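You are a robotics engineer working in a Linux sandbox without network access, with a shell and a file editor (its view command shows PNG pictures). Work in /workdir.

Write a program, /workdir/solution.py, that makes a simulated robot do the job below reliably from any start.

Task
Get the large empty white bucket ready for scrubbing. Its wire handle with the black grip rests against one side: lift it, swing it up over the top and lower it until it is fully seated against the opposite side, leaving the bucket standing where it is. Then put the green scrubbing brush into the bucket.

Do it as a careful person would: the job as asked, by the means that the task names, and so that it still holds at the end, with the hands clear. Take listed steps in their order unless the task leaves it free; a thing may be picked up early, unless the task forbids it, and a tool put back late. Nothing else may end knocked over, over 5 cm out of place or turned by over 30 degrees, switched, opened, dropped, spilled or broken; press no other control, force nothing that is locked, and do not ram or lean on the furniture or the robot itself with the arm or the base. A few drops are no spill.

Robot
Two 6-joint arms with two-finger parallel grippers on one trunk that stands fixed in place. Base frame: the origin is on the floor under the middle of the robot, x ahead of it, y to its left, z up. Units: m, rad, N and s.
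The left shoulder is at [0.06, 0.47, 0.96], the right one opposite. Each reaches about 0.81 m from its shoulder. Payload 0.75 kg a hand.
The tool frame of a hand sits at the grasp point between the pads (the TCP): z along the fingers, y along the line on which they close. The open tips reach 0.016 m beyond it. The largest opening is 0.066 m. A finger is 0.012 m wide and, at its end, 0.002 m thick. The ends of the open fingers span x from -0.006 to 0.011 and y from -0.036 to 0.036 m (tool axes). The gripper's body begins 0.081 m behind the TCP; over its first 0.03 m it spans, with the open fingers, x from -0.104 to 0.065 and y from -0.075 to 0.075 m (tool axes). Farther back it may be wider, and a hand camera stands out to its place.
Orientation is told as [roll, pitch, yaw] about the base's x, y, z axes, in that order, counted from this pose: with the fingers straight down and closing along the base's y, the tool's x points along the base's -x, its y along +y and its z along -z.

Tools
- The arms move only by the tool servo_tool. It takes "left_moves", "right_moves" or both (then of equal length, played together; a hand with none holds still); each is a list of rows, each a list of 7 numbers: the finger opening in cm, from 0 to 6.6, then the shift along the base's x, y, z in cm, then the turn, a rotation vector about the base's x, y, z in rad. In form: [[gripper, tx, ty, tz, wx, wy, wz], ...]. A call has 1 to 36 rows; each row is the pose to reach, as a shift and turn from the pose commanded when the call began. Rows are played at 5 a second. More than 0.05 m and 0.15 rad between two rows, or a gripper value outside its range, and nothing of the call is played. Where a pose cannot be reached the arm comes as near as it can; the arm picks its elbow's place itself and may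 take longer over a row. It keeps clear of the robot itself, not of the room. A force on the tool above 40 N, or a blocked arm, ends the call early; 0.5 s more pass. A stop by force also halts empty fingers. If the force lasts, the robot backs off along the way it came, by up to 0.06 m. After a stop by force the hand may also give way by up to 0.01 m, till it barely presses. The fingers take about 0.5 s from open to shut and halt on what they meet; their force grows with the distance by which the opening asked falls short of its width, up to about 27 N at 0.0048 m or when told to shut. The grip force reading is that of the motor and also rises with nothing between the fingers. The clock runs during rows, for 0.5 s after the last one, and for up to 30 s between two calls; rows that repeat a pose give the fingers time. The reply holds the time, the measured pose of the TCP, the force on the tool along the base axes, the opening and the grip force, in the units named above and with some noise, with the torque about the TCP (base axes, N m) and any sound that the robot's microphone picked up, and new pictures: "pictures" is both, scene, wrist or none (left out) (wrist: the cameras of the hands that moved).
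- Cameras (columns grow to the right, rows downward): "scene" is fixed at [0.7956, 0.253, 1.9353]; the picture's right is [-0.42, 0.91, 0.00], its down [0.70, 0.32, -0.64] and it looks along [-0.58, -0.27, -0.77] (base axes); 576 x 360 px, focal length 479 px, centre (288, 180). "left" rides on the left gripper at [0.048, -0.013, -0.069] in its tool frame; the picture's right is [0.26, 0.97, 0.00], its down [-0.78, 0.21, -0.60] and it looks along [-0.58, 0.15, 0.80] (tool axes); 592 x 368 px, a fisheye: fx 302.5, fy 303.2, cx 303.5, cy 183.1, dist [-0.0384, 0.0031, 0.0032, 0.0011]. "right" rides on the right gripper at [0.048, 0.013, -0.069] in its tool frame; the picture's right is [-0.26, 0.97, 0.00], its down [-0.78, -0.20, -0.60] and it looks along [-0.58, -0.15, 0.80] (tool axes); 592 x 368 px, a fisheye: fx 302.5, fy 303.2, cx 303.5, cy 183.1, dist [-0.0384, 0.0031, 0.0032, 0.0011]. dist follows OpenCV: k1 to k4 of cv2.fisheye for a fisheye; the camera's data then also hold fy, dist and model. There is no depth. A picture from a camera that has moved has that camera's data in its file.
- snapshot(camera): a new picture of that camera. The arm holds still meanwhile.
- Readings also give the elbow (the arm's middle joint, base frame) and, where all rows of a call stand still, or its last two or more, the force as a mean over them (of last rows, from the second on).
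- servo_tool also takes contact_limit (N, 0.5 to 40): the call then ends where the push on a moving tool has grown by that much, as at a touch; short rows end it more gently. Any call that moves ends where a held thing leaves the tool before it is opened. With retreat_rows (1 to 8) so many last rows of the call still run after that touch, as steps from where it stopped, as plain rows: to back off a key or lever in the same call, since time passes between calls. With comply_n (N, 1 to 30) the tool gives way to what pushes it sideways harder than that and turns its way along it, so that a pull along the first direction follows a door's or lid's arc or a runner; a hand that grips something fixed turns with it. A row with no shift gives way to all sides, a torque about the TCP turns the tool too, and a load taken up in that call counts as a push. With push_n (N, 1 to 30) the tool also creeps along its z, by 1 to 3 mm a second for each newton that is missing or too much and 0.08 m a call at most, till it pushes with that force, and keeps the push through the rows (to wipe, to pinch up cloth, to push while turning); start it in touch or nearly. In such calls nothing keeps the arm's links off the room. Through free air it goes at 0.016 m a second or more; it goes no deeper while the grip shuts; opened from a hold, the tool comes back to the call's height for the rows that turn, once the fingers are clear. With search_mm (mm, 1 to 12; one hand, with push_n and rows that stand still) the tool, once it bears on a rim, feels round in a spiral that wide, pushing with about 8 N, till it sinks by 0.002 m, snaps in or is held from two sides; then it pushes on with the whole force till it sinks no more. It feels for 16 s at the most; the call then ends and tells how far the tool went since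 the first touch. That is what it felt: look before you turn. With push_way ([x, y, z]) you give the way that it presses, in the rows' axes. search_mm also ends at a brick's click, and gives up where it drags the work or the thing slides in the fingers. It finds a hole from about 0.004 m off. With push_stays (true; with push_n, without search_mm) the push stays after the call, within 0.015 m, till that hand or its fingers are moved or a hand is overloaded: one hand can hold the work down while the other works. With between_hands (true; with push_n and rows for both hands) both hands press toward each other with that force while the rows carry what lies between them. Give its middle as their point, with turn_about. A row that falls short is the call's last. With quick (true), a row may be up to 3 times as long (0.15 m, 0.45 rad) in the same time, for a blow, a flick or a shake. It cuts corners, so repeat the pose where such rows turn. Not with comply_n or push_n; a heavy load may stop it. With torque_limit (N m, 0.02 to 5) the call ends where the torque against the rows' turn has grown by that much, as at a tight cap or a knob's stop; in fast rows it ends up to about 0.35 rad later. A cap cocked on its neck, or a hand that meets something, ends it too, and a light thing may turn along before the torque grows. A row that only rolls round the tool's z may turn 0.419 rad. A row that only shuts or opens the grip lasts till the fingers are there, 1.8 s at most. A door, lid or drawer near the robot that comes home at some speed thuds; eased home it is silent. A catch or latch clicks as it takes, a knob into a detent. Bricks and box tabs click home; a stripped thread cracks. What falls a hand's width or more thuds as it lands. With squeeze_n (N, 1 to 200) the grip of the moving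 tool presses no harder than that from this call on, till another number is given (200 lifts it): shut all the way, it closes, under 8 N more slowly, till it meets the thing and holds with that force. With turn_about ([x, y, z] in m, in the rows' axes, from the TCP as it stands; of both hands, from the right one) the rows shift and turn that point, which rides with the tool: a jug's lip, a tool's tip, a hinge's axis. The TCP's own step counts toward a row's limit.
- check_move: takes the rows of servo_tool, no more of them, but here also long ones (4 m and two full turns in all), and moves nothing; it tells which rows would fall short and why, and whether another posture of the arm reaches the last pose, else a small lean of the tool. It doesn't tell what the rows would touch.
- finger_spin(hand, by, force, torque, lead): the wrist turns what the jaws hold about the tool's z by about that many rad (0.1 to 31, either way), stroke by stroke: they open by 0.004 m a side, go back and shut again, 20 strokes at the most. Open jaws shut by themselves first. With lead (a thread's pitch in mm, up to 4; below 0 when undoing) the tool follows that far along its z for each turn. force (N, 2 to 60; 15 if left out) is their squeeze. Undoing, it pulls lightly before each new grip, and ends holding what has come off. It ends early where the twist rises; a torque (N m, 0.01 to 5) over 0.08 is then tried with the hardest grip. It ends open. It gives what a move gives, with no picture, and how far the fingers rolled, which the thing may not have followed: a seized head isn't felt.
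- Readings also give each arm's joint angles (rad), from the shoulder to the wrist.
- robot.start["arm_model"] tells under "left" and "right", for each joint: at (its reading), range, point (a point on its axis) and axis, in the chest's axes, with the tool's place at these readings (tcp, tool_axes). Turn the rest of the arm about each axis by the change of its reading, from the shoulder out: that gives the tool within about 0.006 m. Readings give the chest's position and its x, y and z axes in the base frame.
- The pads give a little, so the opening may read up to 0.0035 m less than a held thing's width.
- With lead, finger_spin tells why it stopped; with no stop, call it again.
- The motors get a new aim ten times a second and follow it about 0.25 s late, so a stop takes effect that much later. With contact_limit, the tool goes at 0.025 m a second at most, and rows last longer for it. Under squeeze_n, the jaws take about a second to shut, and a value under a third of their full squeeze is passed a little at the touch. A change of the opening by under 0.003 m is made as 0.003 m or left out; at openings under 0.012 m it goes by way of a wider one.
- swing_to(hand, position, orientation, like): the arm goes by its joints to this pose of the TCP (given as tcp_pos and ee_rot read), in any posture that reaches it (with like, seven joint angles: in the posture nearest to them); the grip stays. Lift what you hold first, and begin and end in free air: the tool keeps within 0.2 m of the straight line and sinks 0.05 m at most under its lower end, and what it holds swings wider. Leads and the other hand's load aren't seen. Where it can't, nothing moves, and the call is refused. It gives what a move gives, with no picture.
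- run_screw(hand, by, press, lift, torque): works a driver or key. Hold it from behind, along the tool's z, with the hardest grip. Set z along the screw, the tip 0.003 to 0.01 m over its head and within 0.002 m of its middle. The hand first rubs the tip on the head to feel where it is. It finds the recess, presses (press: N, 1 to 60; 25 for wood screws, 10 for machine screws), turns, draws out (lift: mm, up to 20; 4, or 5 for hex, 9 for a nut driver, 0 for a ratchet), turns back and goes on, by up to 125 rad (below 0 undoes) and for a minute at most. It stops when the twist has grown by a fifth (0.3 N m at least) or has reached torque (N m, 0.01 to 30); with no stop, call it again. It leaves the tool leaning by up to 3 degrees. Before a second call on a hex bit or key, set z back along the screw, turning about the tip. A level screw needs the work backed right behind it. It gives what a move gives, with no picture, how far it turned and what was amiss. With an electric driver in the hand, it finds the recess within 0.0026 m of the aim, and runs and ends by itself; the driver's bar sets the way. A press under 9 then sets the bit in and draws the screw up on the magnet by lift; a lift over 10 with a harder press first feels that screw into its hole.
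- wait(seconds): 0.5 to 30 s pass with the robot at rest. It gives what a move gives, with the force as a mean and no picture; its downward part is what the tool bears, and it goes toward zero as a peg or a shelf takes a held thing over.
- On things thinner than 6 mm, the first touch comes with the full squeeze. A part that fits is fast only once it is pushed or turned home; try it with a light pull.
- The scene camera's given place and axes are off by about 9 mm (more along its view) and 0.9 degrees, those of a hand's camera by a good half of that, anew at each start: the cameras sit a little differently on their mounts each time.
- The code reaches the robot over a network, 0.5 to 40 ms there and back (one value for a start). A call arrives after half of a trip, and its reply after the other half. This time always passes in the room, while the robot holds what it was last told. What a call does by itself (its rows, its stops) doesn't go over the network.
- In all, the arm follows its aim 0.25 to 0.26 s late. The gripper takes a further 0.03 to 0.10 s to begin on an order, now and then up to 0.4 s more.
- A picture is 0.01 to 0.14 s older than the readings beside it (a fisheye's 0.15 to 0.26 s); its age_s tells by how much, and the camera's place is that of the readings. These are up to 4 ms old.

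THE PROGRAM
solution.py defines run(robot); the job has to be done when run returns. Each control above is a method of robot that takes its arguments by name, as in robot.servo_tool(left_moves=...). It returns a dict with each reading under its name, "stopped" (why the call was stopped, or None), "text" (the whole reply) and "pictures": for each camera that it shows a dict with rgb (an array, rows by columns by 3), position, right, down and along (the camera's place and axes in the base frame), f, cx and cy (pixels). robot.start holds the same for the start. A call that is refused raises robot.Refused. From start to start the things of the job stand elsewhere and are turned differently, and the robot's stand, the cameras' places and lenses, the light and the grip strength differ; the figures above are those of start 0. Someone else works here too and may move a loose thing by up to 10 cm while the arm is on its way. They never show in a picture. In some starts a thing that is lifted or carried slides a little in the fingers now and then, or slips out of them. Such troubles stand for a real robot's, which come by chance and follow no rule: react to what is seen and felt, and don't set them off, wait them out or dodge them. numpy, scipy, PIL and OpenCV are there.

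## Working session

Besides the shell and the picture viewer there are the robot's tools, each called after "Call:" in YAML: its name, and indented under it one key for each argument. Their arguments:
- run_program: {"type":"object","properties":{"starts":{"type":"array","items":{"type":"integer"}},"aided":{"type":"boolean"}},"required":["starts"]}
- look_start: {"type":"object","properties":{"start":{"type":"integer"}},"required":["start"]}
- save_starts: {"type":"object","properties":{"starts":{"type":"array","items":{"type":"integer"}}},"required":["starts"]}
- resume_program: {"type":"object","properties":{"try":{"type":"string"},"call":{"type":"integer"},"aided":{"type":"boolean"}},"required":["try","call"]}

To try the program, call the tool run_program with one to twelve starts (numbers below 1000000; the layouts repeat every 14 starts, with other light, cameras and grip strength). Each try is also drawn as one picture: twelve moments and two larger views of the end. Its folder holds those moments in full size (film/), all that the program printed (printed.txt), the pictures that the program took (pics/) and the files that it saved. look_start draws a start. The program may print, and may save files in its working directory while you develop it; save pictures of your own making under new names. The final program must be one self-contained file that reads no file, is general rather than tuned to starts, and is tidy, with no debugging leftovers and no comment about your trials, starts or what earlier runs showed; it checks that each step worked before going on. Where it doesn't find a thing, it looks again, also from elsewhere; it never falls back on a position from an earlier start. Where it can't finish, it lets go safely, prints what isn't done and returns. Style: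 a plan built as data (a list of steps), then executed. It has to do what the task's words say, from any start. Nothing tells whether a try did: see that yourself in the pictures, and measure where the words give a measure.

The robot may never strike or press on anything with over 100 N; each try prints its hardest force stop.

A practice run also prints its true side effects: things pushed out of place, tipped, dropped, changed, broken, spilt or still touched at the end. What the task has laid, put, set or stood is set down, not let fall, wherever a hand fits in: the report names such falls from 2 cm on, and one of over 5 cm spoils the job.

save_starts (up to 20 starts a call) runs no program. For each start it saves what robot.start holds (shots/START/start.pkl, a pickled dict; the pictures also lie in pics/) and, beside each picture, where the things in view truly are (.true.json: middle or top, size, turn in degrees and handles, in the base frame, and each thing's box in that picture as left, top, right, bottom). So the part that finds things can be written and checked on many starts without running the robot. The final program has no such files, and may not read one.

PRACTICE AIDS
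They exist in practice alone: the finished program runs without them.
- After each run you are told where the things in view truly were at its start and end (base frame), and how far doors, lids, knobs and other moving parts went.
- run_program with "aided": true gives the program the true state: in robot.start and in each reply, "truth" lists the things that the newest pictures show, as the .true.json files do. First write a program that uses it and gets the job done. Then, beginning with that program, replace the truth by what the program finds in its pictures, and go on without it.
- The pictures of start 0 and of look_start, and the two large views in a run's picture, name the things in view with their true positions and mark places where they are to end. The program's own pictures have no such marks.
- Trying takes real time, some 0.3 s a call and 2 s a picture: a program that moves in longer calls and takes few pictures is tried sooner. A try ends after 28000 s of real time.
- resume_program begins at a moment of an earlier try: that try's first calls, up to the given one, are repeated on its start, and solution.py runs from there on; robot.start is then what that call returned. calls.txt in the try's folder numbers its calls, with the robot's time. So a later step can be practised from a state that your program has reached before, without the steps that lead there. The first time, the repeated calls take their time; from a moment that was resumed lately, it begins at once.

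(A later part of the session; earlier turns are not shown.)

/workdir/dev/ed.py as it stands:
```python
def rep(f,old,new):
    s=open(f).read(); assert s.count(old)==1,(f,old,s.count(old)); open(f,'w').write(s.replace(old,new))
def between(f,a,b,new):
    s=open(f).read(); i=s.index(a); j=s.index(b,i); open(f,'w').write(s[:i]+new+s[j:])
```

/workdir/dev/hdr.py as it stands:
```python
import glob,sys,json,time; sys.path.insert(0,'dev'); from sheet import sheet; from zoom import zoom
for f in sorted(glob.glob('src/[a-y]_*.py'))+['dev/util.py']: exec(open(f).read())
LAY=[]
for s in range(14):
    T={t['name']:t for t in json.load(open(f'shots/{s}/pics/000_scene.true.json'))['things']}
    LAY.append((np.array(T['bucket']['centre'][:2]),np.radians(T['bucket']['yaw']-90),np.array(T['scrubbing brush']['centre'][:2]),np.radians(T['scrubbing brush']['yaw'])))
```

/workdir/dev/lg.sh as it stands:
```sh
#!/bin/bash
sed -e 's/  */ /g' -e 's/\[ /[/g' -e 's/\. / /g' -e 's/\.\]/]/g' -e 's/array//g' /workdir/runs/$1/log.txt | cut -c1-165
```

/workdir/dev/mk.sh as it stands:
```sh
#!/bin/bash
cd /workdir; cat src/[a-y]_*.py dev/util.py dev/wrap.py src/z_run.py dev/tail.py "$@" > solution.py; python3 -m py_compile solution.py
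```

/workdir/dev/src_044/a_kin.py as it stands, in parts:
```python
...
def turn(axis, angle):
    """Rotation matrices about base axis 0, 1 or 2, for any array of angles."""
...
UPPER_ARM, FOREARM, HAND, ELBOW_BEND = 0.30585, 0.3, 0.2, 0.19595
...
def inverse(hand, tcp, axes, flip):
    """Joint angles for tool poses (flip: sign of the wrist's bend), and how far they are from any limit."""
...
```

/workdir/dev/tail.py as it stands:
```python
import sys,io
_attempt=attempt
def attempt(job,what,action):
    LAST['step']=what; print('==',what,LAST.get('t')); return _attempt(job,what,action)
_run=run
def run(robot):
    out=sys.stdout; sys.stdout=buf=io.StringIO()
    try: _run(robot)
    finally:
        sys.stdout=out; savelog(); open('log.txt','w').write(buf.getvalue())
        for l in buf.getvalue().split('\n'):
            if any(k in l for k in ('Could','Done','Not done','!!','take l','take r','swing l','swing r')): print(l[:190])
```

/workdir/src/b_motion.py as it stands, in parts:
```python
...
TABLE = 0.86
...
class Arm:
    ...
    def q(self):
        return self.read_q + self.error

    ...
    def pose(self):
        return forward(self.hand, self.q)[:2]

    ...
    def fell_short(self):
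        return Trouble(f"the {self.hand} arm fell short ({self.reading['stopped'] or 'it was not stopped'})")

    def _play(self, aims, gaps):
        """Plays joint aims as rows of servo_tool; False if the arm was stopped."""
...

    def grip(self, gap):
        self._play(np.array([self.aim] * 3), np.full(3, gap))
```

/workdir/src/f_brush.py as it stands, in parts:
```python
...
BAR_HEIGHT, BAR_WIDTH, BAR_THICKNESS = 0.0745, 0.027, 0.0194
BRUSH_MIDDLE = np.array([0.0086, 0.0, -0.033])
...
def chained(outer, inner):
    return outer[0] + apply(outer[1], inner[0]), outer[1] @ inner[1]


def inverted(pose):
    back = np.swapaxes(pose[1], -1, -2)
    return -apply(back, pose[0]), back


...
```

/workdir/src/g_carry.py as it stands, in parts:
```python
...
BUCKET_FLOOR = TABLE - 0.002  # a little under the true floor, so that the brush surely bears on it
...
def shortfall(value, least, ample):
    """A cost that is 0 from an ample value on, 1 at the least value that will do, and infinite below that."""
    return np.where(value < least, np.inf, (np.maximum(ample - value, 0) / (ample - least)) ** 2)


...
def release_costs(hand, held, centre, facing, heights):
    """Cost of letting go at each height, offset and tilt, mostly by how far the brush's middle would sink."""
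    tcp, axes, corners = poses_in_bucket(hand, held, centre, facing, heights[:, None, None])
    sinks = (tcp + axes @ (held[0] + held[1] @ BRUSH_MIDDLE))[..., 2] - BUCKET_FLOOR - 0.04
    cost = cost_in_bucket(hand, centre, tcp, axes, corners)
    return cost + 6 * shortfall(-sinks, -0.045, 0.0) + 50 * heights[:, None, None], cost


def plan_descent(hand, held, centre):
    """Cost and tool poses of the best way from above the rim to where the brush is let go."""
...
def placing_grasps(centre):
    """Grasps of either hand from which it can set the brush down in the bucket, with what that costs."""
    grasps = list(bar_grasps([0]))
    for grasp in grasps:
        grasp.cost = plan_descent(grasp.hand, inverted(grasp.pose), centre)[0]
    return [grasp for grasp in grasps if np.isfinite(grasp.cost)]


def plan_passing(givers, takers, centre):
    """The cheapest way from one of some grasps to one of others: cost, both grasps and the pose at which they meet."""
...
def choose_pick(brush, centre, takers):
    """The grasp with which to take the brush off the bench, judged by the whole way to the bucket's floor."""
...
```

Call:
run_program:
  starts: [3012,3016,3019]
  aided: true

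```text
start 3012: the program ran to its end; ended at 151 s after 76 calls; force stops 0; side effects: none; picture: runs/052_start3012/film.png
truly, at the start (base frame, m): bucket handle middle [0.245, 0.069, 1.098], turned to 93.0 degrees (shut 93.0, open -93.0); scrubbing brush middle [0.336, 0.31, 0.902], turned 152.0 degrees; bucket middle [0.372, 0.032, 0.992], turned -106.0 degrees; wooden spoon middle [0.472, 0.53, 0.868], turned 88.0 degrees
truly, at the end (base frame, m): bucket handle middle [0.245, 0.069, 1.098], turned to 93.0 degrees (shut 93.0, open -93.0); scrubbing brush middle [0.402, 0.038, 0.906], turned 122.0 degrees; bucket middle [0.372, 0.032, 0.992], turned -106.0 degrees; wooden spoon middle [0.472, 0.53, 0.868], turned 88.0 degrees; bench burner knob middle [0.632, 0.328, 0.923], turned to 0.0 degrees (shut 0.0, open 160.0)
truly, parts that move: bucket handle turns from 93 (shut) to -93 (open) degrees: 93 at the start, 93 to 93 on the way, 93 at the end; bench burner spark button slides from 0 (shut) to 6 (open) mm: -0 at the start, -0 to -0 on the way, -0 at the end; bench burner knob turns from 0 (shut) to 160 (open) degrees: 0 at the start, 0 to 0 on the way, 0 at the end
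   take l end-1 t15 cam-out roll 26
Could not pick up the brush: the brush is not where it was.
   take l end+1 t30 cam-out roll 26
Done: the handle is seated on the other side and the brush is in the bucket.

start 3016: the program ran to its end; ended at 161 s after 88 calls; force stops 0; side effects: none; picture: runs/052_start3016/film.png
truly, at the start (base frame, m): bucket handle middle [0.309, -0.046, 1.098], turned to 93.0 degrees (shut 93.0, open -93.0); scrubbing brush middle [0.38, 0.24, 0.902], turned 156.0 degrees; bucket middle [0.438, -0.015, 0.992], turned -77.0 degrees; wooden spoon middle [0.469, 0.63, 0.868], turned 88.0 degrees; bench burner knob middle [0.632, 0.428, 0.923], turned to 0.0 degrees (shut 0.0, open 160.0); bench burner spark button middle [0.634, 0.32, 0.923], slid to -0.0 (shut 0.0, open 0.006)
truly, at the end (base frame, m): bucket handle middle [0.309, -0.046, 1.098], turned to 93.0 degrees (shut 93.0, open -93.0); scrubbing brush middle [0.446, -0.008, 0.906], turned 53.0 degrees; bucket middle [0.438, -0.015, 0.992], turned -77.0 degrees
truly, parts that move: bucket handle turns from 93 (shut) to -93 (open) degrees: 93 at the start, 93 to 93 on the way, 93 at the end; bench burner knob turns from 0 (shut) to 160 (open) degrees: 0 at the start, 0 to 0 on the way, 0 at the end; bench burner spark button slides from 0 (shut) to 6 (open) mm: -0 at the start, -0 to -0 on the way, -0 at the end
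   take l end+1 t15 cam-in roll -26
   take r end-1 t45 cam-out roll 0
Done: the handle is seated on the other side and the brush is in the bucket.

start 3019: the program ran to its end; ended at 112 s after 64 calls; force stops 1, the hardest at 40 N; side effects: scrubbing brush was let fall 4 cm into its place; picture: runs/052_start3019/film.png
truly, at the start (base frame, m): bucket handle middle [0.442, 0.078, 1.098], turned to 93.0 degrees (shut 93.0, open -93.0); scrubbing brush middle [0.494, 0.234, 0.902], turned -69.0 degrees; bucket middle [0.49, -0.046, 0.992], turned -159.0 degrees; wooden spoon middle [0.55, 0.58, 0.868], turned 88.0 degrees
truly, at the end (base frame, m): bucket handle middle [0.442, 0.078, 1.098], turned to 93.0 degrees (shut 93.0, open -93.0); scrubbing brush middle [0.5, -0.067, 0.906], turned 174.0 degrees; bucket middle [0.49, -0.046, 0.992], turned -159.0 degrees; wooden spoon middle [0.55, 0.58, 0.868], turned 88.0 degrees
truly, parts that move: bucket handle turns from 93 (shut) to -93 (open) degrees: 93 at the start, 93 to 93 on the way, 93 at the end; bench burner spark button slides from 0 (shut) to 6 (open) mm: -0 at the start, -0 to -0 on the way, -0 at the end; bench burner knob turns from 0 (shut) to 160 (open) degrees: 0 at the start, 0 to 0 on the way, 0 at the end
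   take l end-1 t30 cam-in roll -26
   !! servo_tool stopped in row 2 (left hand): the force on the tool passed its limit at 40 N (the readings are from after the stop); the commanded pose is now the measured one []
Done: the handle is seated on the other side and the brush is in the bucket.
```

```bash
cd /workdir; dev/lg.sh 052_start3019 | sed -n '/find the brush/,$p' | grep -v hyp;  dev/lg.sh 052_start3012 | sed -n '/find the brush/,$p' | grep -v hyp; tail -22 runs/052_start3019/calls.txt | tr '\n' ';'
```

```text
== find the brush 20.3
 5 locate ('q 0.74', ([0.484, 0.247, 0.906]), ([-1., -1., -69])) | brush [0.494, 0.234, 0.902] yaw -69 tilt 0 low 0.860
== pick up the brush 28.8
 take l end-1 t30 cam-in roll -26
 6 brush q 0.77 l d [9 -3 3] [1 1 -0] at [0.485 0.238 0.91 ] [1 -0 -69] gap 0.0659 | brush [0.494, 0.234, 0.902] yaw -69 tilt 0 low 0.860
 7 brush q 0.73 l d [1 2 1] [0 0 -0] at [0.487 0.238 0.911] [1 -0 -69] gap 0.0659 | brush [0.494, 0.234, 0.902] yaw -69 tilt 0 low 0.860
 8 brush q 0.64 l d [-1 2 1] [-0 -0 1] at [0.489 0.239 0.912] [1 -0 -68] gap 0.0561 | brush [0.494, 0.234, 0.902] yaw -69 tilt 0 low 0.860
 9 held q 0.66 l d [-1 -1 -0] [1 0 -0] at [0.49 0.241 0.959] [1 0 -69] gap 0.0231 | brush [0.497, 0.235, 0.95] yaw -69 tilt 0 low 0.907
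== get the brush into the better hand 55.1
== bring the brush over the bucket 55.1
10 held q 0.58 l d [1 -1 -1] [1 0 0] at [0.429 0.031 1.24 ] [28 83 130] gap 0.0231 | brush [0.432, 0.019, 1.231] yaw 126 tilt 84 low 1.145
11 look q 0.82 l [8 -14 -12 6 63 -25] r 187.5 z 403.7 > r 184.9 z 400.9 psi -0.04 [0.483 -0.035] 111 | psi -0.05 [0.49, -0.046] 111 t0
== set the brush down in the bucket 69.5
12 look q 0.80 l [10 -0 -9 13 34 -41] r 68.2 z 308.1 > r 61.2 z 301.6 psi -0.04 [0.485 -0.038] 111 | psi -0.05 [0.49, -0.046] 111 t0
13 held q 0.58 l d [-0 -0 -0] [1 -0 0] at [0.483 -0.03 1.138] [31 80 134] gap 0.0231 | brush [0.479, -0.034, 1.137] yaw 129 tilt 82 low 1.049
14 held q 0.54 l d [-1 3 1] [1 1 2] at [0.475 -0.022 0.948] [33 55 135] gap 0.0225 | brush [0.472, -0.027, 0.947] yaw 133 tilt 61 low 0.850
 !! servo_tool stopped in row 2 (left hand): the force on the tool passed its limit at 40 N (the readings are from after the stop); the commanded pose is now the mea
== see the brush in the bucket 101.4
== take the hands clear 107.7
Done: the handle is seated on the other side and the brush is in the bucket.
== find the brush 21.3
 5 locate ('q 0.73', ([0.336, 0.315, 0.9 ]), ([-1., 0., 152])) | brush [0.336, 0.31, 0.902] yaw 152 tilt 0 low 0.860
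== pick up the brush 28.9
 take l end-1 t15 cam-out roll 26
 6 brush q 0.79 l d [-0 5 2] [-0 -1 -0] at [0.334 0.311 0.902] [-1 -0 152] gap 0.0661 | brush [0.336, 0.31, 0.902] yaw 152 tilt 0 low 0.860
 7 brush q 0.04 l d [-3 5 2] [1 0 0] at [0.335 0.305 0.905] [-0 0 152] gap 0.0661 | brush [0.339, 0.225, 0.902] yaw 150 tilt 0 low 0.860
Could not pick up the brush: the brush is not where it was.
== back off 57.1
== find the brush 60.3
 9 locate ('q 0.73', ([0.34 , 0.229, 0.903]), ([-2., -1., 150])) | brush [0.339, 0.225, 0.902] yaw 150 tilt 0 low 0.860
== pick up the brush 71.2
 take l end+1 t30 cam-out roll 26
10 brush q 0.70 l d [0 3 1] [1 1 -0] at [0.339 0.226 0.904] [-1 -1 150] gap 0.0661 | brush [0.339, 0.225, 0.902] yaw 150 tilt 0 low 0.860
11 brush q 0.65 l d [-0 2 1] [1 0 -0] at [0.338 0.224 0.905] [-0 -0 150] gap 0.0661 | brush [0.339, 0.225, 0.902] yaw 150 tilt 0 low 0.860
12 brush q 0.58 l d [1 1 0] [0 1 -0] at [0.337 0.223 0.905] [-0 1 149] gap 0.0560 | brush [0.339, 0.225, 0.902] yaw 150 tilt 0 low 0.860
13 held q 0.62 l d [-1 -1 0] [0 -1 -1] at [0.336 0.225 0.953] [0 -1 149] gap 0.0224 | brush [0.338, 0.226, 0.95] yaw 150 tilt 1 low 0.907
== get the brush into the better hand 100.8
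== bring the brush over the bucket 100.8
14 held q 0.59 l d [1 -0 0] [-0 1 0] at [0.346 0.072 1.21 ] [-25 -2 125] gap 0.0224 | brush [0.349, 0.069, 1.206] yaw 124 tilt 26 low 1.150
15 look q 0.90 l [-10 -3 -4 31 16 -74] r 129.9 z 360.3 > r 128.9 z 358.3 psi -0.06 [0.371 0.034] 164 | psi -0.05 [0.372, 0.032] 164 t0
== set the brush down in the bucket 113.0
16 look q 0.83 l [-9 3 -8 31 14 -74] r 47.4 z 274.9 > r 44.4 z 271.5 psi -0.06 [0.372 0.033] 164 | psi -0.05 [0.372, 0.032] 164 t0
17 held q 0.64 l d [-0 -0 0] [0 -0 -0] at [0.356 0.054 1.118] [-25 -16 125] gap 0.0224 | brush [0.357, 0.052, 1.117] yaw 124 tilt 30 low 1.046
18 held q 0.57 l d [1 -0 3] [-2 7 3] at [0.377 0.023 0.927] [-27 -12 124] gap 0.0224 | brush [0.378, 0.022, 0.926] yaw 124 tilt 30 low 0.858
== see the brush in the bucket 141.6
== take the hands clear 147.5
Done: the handle is seated on the other side and the brush is in the bucket.
43 73.8 s servo_tool;44 74.8 s wait;45 74.8 s snapshot;46 76.0 s wait;47 76.0 s snapshot;48 77.4 s servo_tool;49 84.5 s servo_tool;50 85.2 s servo_tool;51 86.0 s servo_tool;52 86.8 s servo_tool;53 87.8 s wait;54 87.8 s snapshot;55 89.3 s servo_tool;56 90.3 s servo_tool;57 91.1 s swing_to;58 98.8 s servo_tool;59 99.7 s servo_tool;60 101.4 s servo_tool;61 106.7 s servo_tool;62 107.7 s wait;63 107.7 s snapshot;64 111.9 s servo_tool;
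```

```bash
cd /workdir; cat > dev/t.py <<'E'
from ed import *
rep('src/g_carry.py',"6 * shortfall(-sinks, -0.045, 0.0)","5 * shortfall(-sinks, -0.037, 0.0)")
rep('src/b_motion.py','''    def grip(self, gap):
        self._play(np.array([self.aim] * 3), np.full(3, gap))
''','''    def grip(self, gap):
        """Opens or shuts the fingers where the hand is; a stop may halt them on the way, so it then asks again."""
        if not any(self._play(np.array([self.aim] * 3), np.full(3, gap)) for _ in range(3)):
            raise self.fell_short()
''')
E
python3 -c "
import sys; sys.path.insert(0,'dev'); exec(open('dev/t.py').read())"
cat > dev/sink.py <<'E'
exec(open('dev/hdr.py').read())
def desc(g):
    z=g.pose[1][:,2]; end=np.sign(g.pose[0][0]); return '%s end%+d t%.0f cam-%s'%(g.hand[0],end,np.degrees(np.arcsin(abs(z[0]))),'out' if g.pose[1][0,0]*end>0 else 'in')
def sink(g,c):
    held=inverted(g.pose); cost,p=plan_descent(g.hand,held,c)
    if p is None or not np.isfinite(cost): return '-'
    W=chained((p[0][-1],p[1][-1]),held); q,room=inverse(g.hand,p[0][-1],p[1][-1],1)
    return '%.1f sink %.0f tilt %.0f bend %.2f'%(cost,((W[0]+W[1]@BRUSH_MIDDLE)[2]-BUCKET_FLOOR-.04)*1000,np.degrees(np.arccos(W[1][2,2])),q[2]-ELBOW_BEND)
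for s in map(int,sys.argv[1:]):
    c,_,b,yaw=LAY[s]; R=turn(2,yaw); brush=(np.r_[b,TABLE+BAR_HEIGHT]-R@[.0086,0,0],R); t=time.time()
    T=placing_grasps(c); g=choose_pick(brush,c,T); g.cost=0; cost,_,tk,m=plan_passing([g],T,c)
    print(s,desc(g),'| direct',sink(g,c),'| pass %.1f'%cost,tk and (desc(tk),sink(tk,c),m[0]))
E
python3 dev/sink.py 0 1 2 3 4 5 6 > /tmp/a.txt & python3 dev/sink.py 7 8 9 10 11 12 13 > /tmp/b.txt; wait; cat /tmp/a.txt /tmp/b.txt | sed -e 's/array//g'
```

```text
0 l end-1 t58 cam-in | direct - | pass 2.6 ('r end+1 t15 cam-out', '1.3 sink 13 tilt 9 bend 1.20', ([0.39 , 0.105, 1.   ]))
1 l end-1 t58 cam-in | direct - | pass 2.7 ('r end+1 t15 cam-out', '1.3 sink 13 tilt 9 bend 1.19', ([0.39, 0.14, 1.  ]))
2 l end-1 t0 cam-in | direct 2.8 sink 21 tilt 16 bend 0.99 | pass inf None
3 l end-1 t45 cam-in | direct - | pass 4.8 ('r end+1 t30 cam-out', '3.1 sink 24 tilt 19 bend 0.93', ([0.345, 0.175, 1.   ]))
4 l end+1 t45 cam-in | direct - | pass 4.9 ('r end-1 t30 cam-out', '3.1 sink 23 tilt 19 bend 0.98', ([0.39 , 0.175, 1.   ]))
5 l end+1 t58 cam-in | direct - | pass 4.3 ('r end-1 t15 cam-out', '2.1 sink 16 tilt 12 bend 0.97', ([0.345, 0.14 , 1.   ]))
6 l end+1 t30 cam-in | direct - | pass 6.8 ('r end-1 t45 cam-out', '4.2 sink 30 tilt 26 bend 0.84', ([0.3 , 0.21, 1.  ]))
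7 l end+1 t45 cam-in | direct - | pass 4.5 ('r end-1 t30 cam-out', '2.7 sink 21 tilt 16 bend 1.08', ([0.345, 0.175, 1.   ]))
8 l end-1 t58 cam-in | direct - | pass 4.8 ('r end+1 t30 cam-out', '3.1 sink 24 tilt 19 bend 0.93', ([0.39, 0.21, 1.  ]))
9 l end-1 t58 cam-out | direct - | pass 9.2 ('r end+1 t15 cam-in', '6.4 sink 36 tilt 34 bend 0.75', ([ 0.48, -0.07,  1.24]))
10 l end-1 t0 cam-in | direct 6.5 sink 36 tilt 24 bend 0.84 | pass 8.9 ('r end+1 t58 cam-out', '6.3 sink 36 tilt 34 bend 0.98', ([0.39, 0.07, 1.24]))
11 l end-1 t58 cam-in | direct - | pass 4.2 ('r end+1 t15 cam-out', '1.5 sink 13 tilt 9 bend 1.16', ([0.39 , 0.035, 1.24 ]))
12 l end+1 t45 cam-in | direct - | pass 4.9 ('r end-1 t30 cam-out', '3.1 sink 23 tilt 19 bend 0.97', ([0.39 , 0.175, 1.   ]))
13 l end+1 t15 cam-in | direct 6.8 sink 36 tilt 34 bend 0.76 | pass 9.0 ('r end-1 t58 cam-out', '6.3 sink 36 tilt 34 bend 0.64', ([0.3 , 0.21, 1.  ]))
```

```bash
cd /workdir; sed -i 's/5 \* shortfall(-sinks, -0.037, 0.0)/5 * shortfall(-sinks, -0.041, 0.0)/' src/g_carry.py
python3 dev/sink.py 0 1 2 3 4 5 6 > /tmp/a.txt & python3 dev/sink.py 7 8 9 10 11 12 13 > /tmp/b.txt; wait; cat /tmp/a.txt /tmp/b.txt | sed -e 's/array//g'
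```

```text
0 l end-1 t58 cam-in | direct - | pass 2.5 ('r end+1 t15 cam-out', '1.2 sink 13 tilt 9 bend 1.20', ([0.39 , 0.105, 1.   ]))
1 l end-1 t58 cam-in | direct - | pass 2.6 ('r end+1 t15 cam-out', '1.2 sink 13 tilt 9 bend 1.19', ([0.39, 0.14, 1.  ]))
2 l end-1 t0 cam-in | direct 2.5 sink 21 tilt 16 bend 0.99 | pass 8.2 ('r end+1 t58 cam-out', '5.6 sink 38 tilt 37 bend 0.87', ([0.39, 0.07, 1.24]))
3 l end-1 t45 cam-in | direct - | pass 4.4 ('r end+1 t30 cam-out', '2.7 sink 24 tilt 19 bend 0.93', ([0.345, 0.175, 1.   ]))
4 l end+1 t45 cam-in | direct - | pass 4.5 ('r end-1 t30 cam-out', '2.7 sink 26 tilt 21 bend 0.80', ([0.39 , 0.175, 1.   ]))
5 l end+1 t58 cam-in | direct - | pass 4.1 ('r end-1 t15 cam-out', '1.9 sink 16 tilt 12 bend 0.97', ([0.345, 0.14 , 1.   ]))
6 l end+1 t30 cam-in | direct - | pass 6.2 ('r end-1 t45 cam-out', '3.6 sink 30 tilt 26 bend 0.84', ([0.3 , 0.21, 1.  ]))
7 l end+1 t45 cam-in | direct - | pass 4.2 ('r end-1 t30 cam-out', '2.4 sink 26 tilt 21 bend 0.90', ([0.345, 0.175, 1.   ]))
8 l end-1 t58 cam-in | direct - | pass 4.5 ('r end+1 t30 cam-out', '2.8 sink 24 tilt 19 bend 0.93', ([0.39, 0.21, 1.  ]))
9 l end-1 t30 cam-in | direct - | pass 8.1 ('r end+1 t58 cam-out', '6.0 sink 38 tilt 37 bend 0.77', ([0.39, 0.21, 1.  ]))
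10 l end-1 t0 cam-in | direct 5.6 sink 36 tilt 24 bend 0.84 | pass 7.9 ('r end+1 t58 cam-out', '5.3 sink 38 tilt 37 bend 0.96', ([0.39, 0.07, 1.24]))
11 l end-1 t58 cam-in | direct - | pass 3.6 ('r end+1 t30 cam-out', '1.9 sink 24 tilt 19 bend 1.16', ([0.3  , 0.175, 1.   ]))
12 l end+1 t45 cam-in | direct - | pass 4.5 ('r end-1 t30 cam-out', '2.7 sink 26 tilt 21 bend 0.79', ([0.39 , 0.175, 1.   ]))
13 l end+1 t15 cam-in | direct 5.9 sink 36 tilt 34 bend 0.76 | pass 7.8 ('r end-1 t58 cam-out', '5.1 sink 38 tilt 37 bend 0.60', ([0.3 , 0.21, 1.  ]))
```

```bash
cd /workdir; sed -i 's/5 \* shortfall(-sinks, -0.041, 0.0)/6 * shortfall(-sinks, -0.045, 0.0)/' src/g_carry.py; grep -n "sinks" src/g_carry.py; dev/mk.sh
```

```text
85:    sinks = (tcp + axes @ (held[0] + held[1] @ BRUSH_MIDDLE))[..., 2] - BUCKET_FLOOR - 0.04
87:    return cost + 6 * shortfall(-sinks, -0.045, 0.0) + 50 * heights[:, None, None], cost
```

Call:
run_program:
  starts: [5009,5007,201,3017,3014,205,3021,5011]
  aided: true

```text
start 5009: the program ran to its end; ended at 237 s after 142 calls; force stops 0; side effects: none; picture: runs/053_start5009/film.png
truly, at the start (base frame, m): bucket handle middle [0.251, -0.107, 1.098], turned to 93.0 degrees (shut 93.0, open -93.0); scrubbing brush middle [0.473, 0.309, 0.902], turned -29.0 degrees; bucket middle [0.381, -0.079, 0.992], turned -78.0 degrees; wooden spoon middle [0.505, 0.58, 0.868], turned 88.0 degrees; bench burner knob middle [0.632, 0.378, 0.923], turned to 0.0 degrees (shut 0.0, open 160.0)
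truly, at the end (base frame, m): bucket handle middle [0.511, -0.051, 1.098], turned to -93.0 degrees (shut 93.0, open -93.0); scrubbing brush middle [0.385, -0.07, 0.906], turned -127.0 degrees; bucket middle [0.381, -0.078, 0.992], turned -78.0 degrees; wooden spoon middle [0.505, 0.58, 0.868], turned 88.0 degrees; bench burner knob middle [0.632, 0.378, 0.923], turned to 0.0 degrees (shut 0.0, open 160.0)
truly, parts that move: bucket handle turns from 93 (shut) to -93 (open) degrees: 93 at the start, -93 to 93 on the way, -93 at the end; bench burner knob turns from 0 (shut) to 160 (open) degrees: 0 at the start, 0 to 0 on the way, 0 at the end; bench burner spark button slides from 0 (shut) to 6 (open) mm: -0 at the start, -0 to -0 on the way, -0 at the end
   swing left -1 1 0.7 0.0 0.45 [0.87, 0.86]
   swing left -1 1 0.7 0.0 0.45 [0.87, 0.86]
   take l end-1 t58 cam-in roll 0
   take r end+1 t30 cam-out roll 0
Done: the handle is seated on the other side and the brush is in the bucket.

start 5007: the program ran to its end; ended at 241 s after 141 calls; force stops 0; side effects: none; picture: runs/053_start5007/film.png
truly, at the start (base frame, m): bucket handle middle [0.442, 0.078, 1.098], turned to 93.0 degrees (shut 93.0, open -93.0); scrubbing brush middle [0.494, 0.234, 0.902], turned -69.0 degrees; bucket middle [0.49, -0.046, 0.992], turned -159.0 degrees; wooden spoon middle [0.55, 0.58, 0.868], turned 88.0 degrees
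truly, at the end (base frame, m): bucket handle middle [0.536, -0.171, 1.098], turned to -93.0 degrees (shut 93.0, open -93.0); scrubbing brush middle [0.491, -0.06, 0.89], turned 156.0 degrees; bucket middle [0.49, -0.046, 0.992], turned -159.0 degrees; wooden spoon middle [0.55, 0.58, 0.868], turned 88.0 degrees
truly, parts that move: bucket handle turns from 93 (shut) to -93 (open) degrees: 93 at the start, -93 to 93 on the way, -93 at the end; bench burner spark button slides from 0 (shut) to 6 (open) mm: -0 at the start, -0 to -0 on the way, -0 at the end; bench burner knob turns from 0 (shut) to 160 (open) degrees: 0 at the start, 0 to 0 on the way, 0 at the end
   swing right 1 1 0.7 0.6 0.0 [0.93, 0.86]
   swing right 1 1 0.7 0.6 0.0 [0.93, 0.86]
   take l end+1 t15 cam-out roll 0
   take r end-1 t58 cam-in roll 0
Done: the handle is seated on the other side and the brush is in the bucket.

start 201: the program ran to its end; ended at 227 s after 140 calls; force stops 0; side effects: none; picture: runs/053_start201/film.png
truly, at the start (base frame, m): scrubbing brush middle [0.431, 0.307, 0.902], turned 177.0 degrees; bucket middle [0.437, -0.084, 0.992], turned -119.0 degrees; wooden spoon middle [0.545, 0.539, 0.868], turned 88.0 degrees; bench burner knob middle [0.632, 0.378, 0.923], turned to 0.0 degrees (shut 0.0, open 160.0)
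truly, at the end (base frame, m): bucket handle middle [0.553, -0.148, 1.098], turned to -93.0 degrees (shut 93.0, open -93.0); scrubbing brush middle [0.45, -0.071, 0.906], turned 49.0 degrees; bucket middle [0.437, -0.084, 0.992], turned -119.0 degrees; wooden spoon middle [0.545, 0.539, 0.868], turned 88.0 degrees; bench burner knob middle [0.632, 0.378, 0.923], turned to 0.0 degrees (shut 0.0, open 160.0)
truly, parts that move: bench burner knob turns from 0 (shut) to 160 (open) degrees: 0 at the start, 0 to 0 on the way, 0 at the end; bucket handle turns from 93 (shut) to -93 (open) degrees: 93 at the start, -93 to 93 on the way, -93 at the end; bench burner spark button slides from 0 (shut) to 6 (open) mm: -0 at the start, -0 to -0 on the way, -0 at the end
   swing right 1 1 0.5 0.0 0.3 [0.93, 0.89]
   swing right 1 1 0.5 0.0 0.3 [0.93, 0.89]
   take l end+1 t58 cam-in roll 0
   take r end-1 t30 cam-out roll 0
Done: the handle is seated on the other side and the brush is in the bucket.

start 3017: the program ran to its end; ended at 227 s after 142 calls; force stops 0; side effects: none; picture: runs/053_start3017/film.png
truly, at the start (base frame, m): bucket handle middle [0.379, 0.036, 1.098], turned to 93.0 degrees (shut 93.0, open -93.0); scrubbing brush middle [0.368, 0.398, 0.902], turned -157.0 degrees; bucket middle [0.445, -0.079, 0.992], turned -150.0 degrees; wooden spoon middle [0.516, 0.58, 0.868], turned 88.0 degrees; bench burner knob middle [0.632, 0.378, 0.923], turned to 0.0 degrees (shut 0.0, open 160.0)
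truly, at the end (base frame, m): bucket handle middle [0.504, -0.195, 1.098], turned to -93.0 degrees (shut 93.0, open -93.0); scrubbing brush middle [0.447, -0.073, 0.906], turned 45.0 degrees; bucket middle [0.441, -0.079, 0.992], turned -152.0 degrees; wooden spoon middle [0.516, 0.58, 0.868], turned 88.0 degrees; bench burner knob middle [0.632, 0.378, 0.923], turned to 0.0 degrees (shut 0.0, open 160.0)
truly, parts that move: bucket handle turns from 93 (shut) to -93 (open) degrees: 93 at the start, -93 to 93 on the way, -93 at the end; bench burner knob turns from 0 (shut) to 160 (open) degrees: 0 at the start, 0 to 0 on the way, 0 at the end; bench burner spark button slides from 0 (shut) to 6 (open) mm: -0 at the start, -0 to -0 on the way, -0 at the end
   swing right 1 1 0.6 0.3 0.0 [0.93, 0.73]
   swing right 1 1 0.5 0.45 0.0 [0.93, 0.73]
   take l end+1 t45 cam-in roll 0
   take r end-1 t30 cam-out roll 0
Done: the handle is seated on the other side and the brush is in the bucket.

start 3014: the program ran to its end; ended at 229 s after 138 calls; force stops 0; side effects: none; picture: runs/053_start3014/film.png
truly, at the start (base frame, m): bucket handle middle [0.425, 0.021, 1.098], turned to 93.0 degrees (shut 93.0, open -93.0); scrubbing brush middle [0.391, 0.277, 0.902], turned 71.0 degrees; bucket middle [0.482, -0.099, 0.992], turned -155.0 degrees
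truly, at the end (base frame, m): bucket handle middle [0.535, -0.219, 1.098], turned to -93.0 degrees (shut 93.0, open -93.0); scrubbing brush middle [0.476, -0.108, 0.906], turned 43.0 degrees; bucket middle [0.48, -0.099, 0.992], turned -155.0 degrees
truly, parts that move: bucket handle turns from 93 (shut) to -93 (open) degrees: 93 at the start, -93 to 93 on the way, -93 at the end; bench burner knob turns from 0 (shut) to 160 (open) degrees: 0 at the start, 0 to 0 on the way, 0 at the end; bench burner spark button slides from 0 (shut) to 6 (open) mm: -0 at the start, -0 to -0 on the way, -0 at the end
   swing right 1 1 0.6 0.45 0.0 [0.92, 0.77]
   swing right 1 1 0.7 0.15 0.0 [0.92, 0.77]
   take l end+1 t45 cam-in roll 0
   take r end-1 t30 cam-out roll 0
Done: the handle is seated on the other side and the brush is in the bucket.

start 205: the program ran to its end; ended at 224 s after 136 calls; force stops 0; side effects: none; picture: runs/053_start205/film.png
truly, at the start (base frame, m): bucket handle middle [0.442, 0.078, 1.098], turned to 93.0 degrees (shut 93.0, open -93.0); scrubbing brush middle [0.494, 0.234, 0.902], turned -69.0 degrees; bucket middle [0.49, -0.046, 0.992], turned -159.0 degrees; wooden spoon middle [0.55, 0.58, 0.868], turned 88.0 degrees
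truly, at the end (base frame, m): bucket handle middle [0.537, -0.17, 1.098], turned to -93.0 degrees (shut 93.0, open -93.0); scrubbing brush middle [0.491, -0.052, 0.906], turned 46.0 degrees; bucket middle [0.489, -0.046, 0.992], turned -159.0 degrees
truly, parts that move: bucket handle turns from 93 (shut) to -93 (open) degrees: 93 at the start, -93 to 93 on the way, -93 at the end; bench burner spark button slides from 0 (shut) to 6 (open) mm: -0 at the start, -0 to -0 on the way, -0 at the end; bench burner knob turns from 0 (shut) to 160 (open) degrees: 0 at the start, 0 to 0 on the way, 0 at the end
   swing right 1 1 0.7 0.6 0.0 [0.93, 0.73]
   swing right 1 1 0.7 0.6 0.0 [0.93, 0.73]
   take l end+1 t0 cam-in roll 0
   take r end-1 t58 cam-out roll 0
Done: the handle is seated on the other side and the brush is in the bucket.

start 3021: the program ran to its end; ended at 235 s after 138 calls; force stops 0; side effects: none; picture: runs/053_start3021/film.png
truly, at the start (base frame, m): bucket handle middle [0.251, -0.107, 1.098], turned to 93.0 degrees (shut 93.0, open -93.0); scrubbing brush middle [0.473, 0.309, 0.902], turned -29.0 degrees; bucket middle [0.381, -0.079, 0.992], turned -78.0 degrees; wooden spoon middle [0.505, 0.58, 0.868], turned 88.0 degrees; bench burner knob middle [0.632, 0.378, 0.923], turned to 0.0 degrees (shut 0.0, open 160.0)
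truly, at the end (base frame, m): bucket handle middle [0.51, -0.05, 1.098], turned to -93.0 degrees (shut 93.0, open -93.0); scrubbing brush middle [0.391, -0.067, 0.906], turned -127.0 degrees; bucket middle [0.38, -0.078, 0.992], turned -78.0 degrees; wooden spoon middle [0.505, 0.58, 0.868], turned 88.0 degrees; bench burner knob middle [0.632, 0.378, 0.923], turned to 0.0 degrees (shut 0.0, open 160.0)
truly, parts that move: bucket handle turns from 93 (shut) to -93 (open) degrees: 93 at the start, -93 to 93 on the way, -93 at the end; bench burner knob turns from 0 (shut) to 160 (open) degrees: 0 at the start, 0 to 0 on the way, 0 at the end; bench burner spark button slides from 0 (shut) to 6 (open) mm: -0 at the start, -0 to -0 on the way, -0 at the end
   swing left -1 1 0.7 0.0 0.45 [0.86, 0.87]
   swing left -1 1 0.7 0.0 0.45 [0.86, 0.87]
   take l end-1 t58 cam-in roll 0
   take r end+1 t15 cam-out roll 0
Done: the handle is seated on the other side and the brush is in the bucket.

start 5011: the program ran to its end; ended at 260 s after 158 calls; force stops 0; side effects: none; picture: runs/053_start5011/film.png
truly, at the start (base frame, m): bucket handle middle [0.399, -0.108, 1.098], turned to 93.0 degrees (shut 93.0, open -93.0); scrubbing brush middle [0.41, 0.336, 0.902], turned 101.0 degrees; bucket middle [0.46, 0.01, 0.992], turned -27.0 degrees; wooden spoon middle [0.545, 0.589, 0.868], turned 88.0 degrees; bench burner knob middle [0.632, 0.428, 0.923], turned to 0.0 degrees (shut 0.0, open 160.0)
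truly, at the end (base frame, m): bucket handle middle [0.519, 0.129, 1.098], turned to -93.0 degrees (shut 93.0, open -93.0); scrubbing brush middle [0.46, 0.012, 0.906], turned 49.0 degrees; bucket middle [0.458, 0.011, 0.992], turned -27.0 degrees
truly, parts that move: bucket handle turns from 93 (shut) to -93 (open) degrees: 93 at the start, -93 to 93 on the way, -93 at the end; bench burner knob turns from 0 (shut) to 160 (open) degrees: 0 at the start, 0 to 0 on the way, 0 at the end; bench burner spark button slides from 0 (shut) to 6 (open) mm: -0 at the start, -0 to -0 on the way, -0 at the end
   swing left -1 1 0.8 0.3 0.0 [0.9, 0.78]
   swing left -1 1 0.8 0.3 0.0 [0.9, 0.78]
   take l end+1 t15 cam-in roll 0
Could not set the brush down in the bucket: as it is held, the brush cannot be set down in the bucket.
   take r end-1 t58 cam-out roll 0
Done: the handle is seated on the other side and the brush is in the bucket.
```

```bash
cd /workdir; cat src/*.py > solution.py; for r in 5007 205 5011; do dev/lg.sh 053_start$r | sed -n '/== pick up the brush/,$p' | grep -v hyp | grep -v " brush q"; done
```

```text
== pick up the brush 101.5
 take l end+1 t15 cam-out roll 0
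20 held q 0.68 l d [-1 -0 -0] [0 0 -1] at [0.493 0.238 0.96 ] [4 -0 -68] gap 0.0231 | brush [0.493, 0.233, 0.952] yaw -70 tilt 1 low 0.909
== get the brush into the better hand 128.1
21 held q 0.68 l d [1 -0 -0] [-0 0 0] at [0.361 0.173 0.969] [-23 -0 45] gap 0.0231 | brush [0.36, 0.17, 0.964] yaw 44 tilt 23 low 0.912
 take r end-1 t58 cam-in roll 0
26 held q 0.67 r d [1 1 1] [-0 -1 -0] at [0.361 0.169 0.969] [-24 -0 44] gap 0.0248 | brush [0.361, 0.161, 0.968] yaw 43 tilt 23 low 0.916
== bring the brush over the bucket 184.7
27 held q 0.53 r d [-0 -0 0] [4 -3 1] at [0.443 -0.093 1.236] [179 85 40] gap 0.0248 | brush [0.44, -0.101, 1.234] yaw 47 tilt 94 low 1.150
28 look q 0.74 r [-5 5 -23 50 -20 -40] r 181.1 z 393.0 > r 181.3 z 393.3 psi 3.19 [0.492 -0.038] 112 | psi 3.19 [0.489, -0.046] 111 t0
== set the brush down in the bucket 200.8
29 look q 0.73 r [-8 10 -24 52 -23 -26] r 89.7 z 305.4 > r 87.0 z 302.2 psi 3.20 [0.493 -0.037] 112 | psi 3.19 [0.489, -0.046] 111 t0
30 held q 0.56 r d [-0 0 -0] [-0 -1 -0] at [0.466 -0.066 1.141] [2 85 -138] gap 0.0248 | brush [0.462, -0.074, 1.14] yaw -143 tilt 85 low 1.055
31 held q 0.60 r d [0 -0 -0] [0 2 -0] at [0.5 -0.03 0.948] [4 78 -135] gap 0.0248 | brush [0.495, -0.038, 0.948] yaw -136 tilt 78 low 0.858
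== see the brush in the bucket 231.5
== take the hands clear 237.2
Done: the handle is seated on the other side and the brush is in the bucket.
== pick up the brush 102.2
 take l end+1 t0 cam-in roll 0
20 held q 0.72 l d [-0 1 0] [-1 0 0] at [0.496 0.238 0.957] [1 0 -69] gap 0.0221 | brush [0.497, 0.233, 0.954] yaw -70 tilt 0 low 0.912
== get the brush into the better hand 127.6
21 held q 0.71 l d [0 -0 1] [-0 -1 0] at [0.369 0.18 0.975] [-23 -23 46] gap 0.0221 | brush [0.367, 0.181, 0.968] yaw 44 tilt 30 low 0.890
 take r end-1 t58 cam-out roll 0
26 held q 0.37 r d [0 -1 1] [-1 -0 -0] at [0.367 0.179 0.974] [-19 -22 43] gap 0.0252 | brush [0.361, 0.169, 0.966] yaw 44 tilt 29 low 0.889
== bring the brush over the bucket 166.8
27 held q 0.60 r d [-3 0 0] [-0 -0 0] at [0.452 -0.085 1.219] [-2 14 45] gap 0.0252 | brush [0.448, -0.091, 1.216] yaw 45 tilt 14 low 1.154
28 look q 0.69 r [-5 4 -17 47 -26 -25] r 156.3 z 380.2 > r 155.4 z 379.4 psi 3.18 [0.493 -0.039] 112 | psi 3.19 [0.489, -0.046] 111 t0
== set the brush down in the bucket 182.6
29 look q 0.81 r [-3 5 -17 44 -29 -23] r 58.3 z 289.6 > r 56.5 z 288.2 psi 3.18 [0.494 -0.039] 112 [0.489, -0.046] 111 t0
30 held q 0.64 r d [0 -0 -0] [0 0 0] at [0.476 -0.053 1.125] [-1 22 45] gap 0.0252 | brush [0.472, -0.061, 1.124] yaw 44 tilt 21 low 1.054
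31 held q 0.60 r d [-2 0 3] [-0 -14 -0] at [0.493 -0.04 0.933] [-1 23 45] gap 0.0252 | brush [0.489, -0.049, 0.932] yaw 43 tilt 23 low 0.861
== see the brush in the bucket 211.6
== take the hands clear 219.1
Done: the handle is seated on the other side and the brush is in the bucket.
== pick up the brush 99.6
 take l end+1 t15 cam-in roll 0
20 held q 0.70 l d [-1 0 1] [-0 0 -0] at [0.419 0.335 0.954] [-0 -0 99] gap 0.0223 | brush [0.411, 0.337, 0.951] yaw 101 tilt 1 low 0.908
== get the brush into the better hand 132.6
== bring the brush over the bucket 132.6
21 held q 0.58 l d [-3 -0 6] [7 1 -0] at [0.403 0.081 1.246] [8 -58 -50] gap 0.0209 | brush [0.399, 0.08, 1.248] yaw -48 tilt 57 low 1.155
22 look q 0.69 l [-29 10 -32 42 -7 -17] r 183.7 z 402.0 > r 186.1 z 404.9 psi 3.18 [0.463 0.008] 243 | psi 3.19 [0.458, 0.011] 243 t0
== set the brush down in the bucket 146.6
23 look q 0.81 l [-30 15 -32 49 -15 -36] r 79.6 z 313.5 > r 78.3 z 312.6 psi 3.18 [0.464 0.007] 243 | psi 3.19 [0.458, 0.011] 243 t0
24 held q 0.59 l d [4 1 7] [0 4 -0] at [0.436 0.04 1.161] [7 -49 -48] gap 0.0198 | brush [0.434, 0.046, 1.162] yaw -46 tilt 48 low 1.072
Could not set the brush down in the bucket: as it is held, the brush cannot be set down in the bucket.
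== back off 152.8
== find the bucket 157.5
 recover q 0.62 lead 10 psi 3.20
26 found q 0.62 r [0 -2 -8 -35 11 -4] > r 299.4 z 444.8 psi 3.20 [0.465 0.002] 243 | psi 3.19 [0.458, 0.011] 243 t0
== get the brush into the better hand 171.4
27 held q 0.56 l d [-1 -0 4] [0 2 0] at [0.457 0.031 1.219] [-46 2 66] gap 0.0187 | brush [0.458, 0.049, 1.218] yaw 67 tilt 46 low 1.162
 take r end-1 t58 cam-out roll 0
32 held q 0.49 r d [0 -2 0] [3 0 -2] at [0.458 0.04 1.205] [-43 1 65] gap 0.0252 | brush [0.454, 0.04, 1.197] yaw 68 tilt 45 low 1.143
== bring the brush over the bucket 216.8
33 held q 0.55 r d [-3 1 0] [-1 -1 0] at [0.436 -0.033 1.214] [2 10 47] gap 0.0252 | brush [0.431, -0.028, 1.21] yaw 50 tilt 10 low 1.154
34 look q 0.86 r [1 -5 -7 -37 29 -14] r 145.1 z 375.4 > r 146.0 z 374.5 psi 3.20 [0.465 0.002] 242 | psi 3.19 [0.458, 0.011] 243 t0
== set the brush down in the bucket 222.5
35 look q 0.80 r [1 2 -8 -33 20 -15] r 61.8 z 292.7 > r 60.1 z 290.8 psi 3.20 [0.465 0.005] 243 | psi 3.19 [0.458, 0.011] 243 t0
36 held q 0.64 r d [-1 1 -0] [-1 -0 -0] at [0.451 -0.014 1.126] [1 21 48] gap 0.0252 | brush [0.447, -0.009, 1.126] yaw 50 tilt 20 low 1.058
37 held q 0.60 r d [-1 1 0] [-0 -11 2] at [0.465 0.005 0.934] [1 24 49] gap 0.0252 | brush [0.462, 0.009, 0.933] yaw 51 tilt 24 low 0.861
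== see the brush in the bucket 250.8
== take the hands clear 256.8
Done: the handle is seated on the other side and the brush is in the bucket.
```

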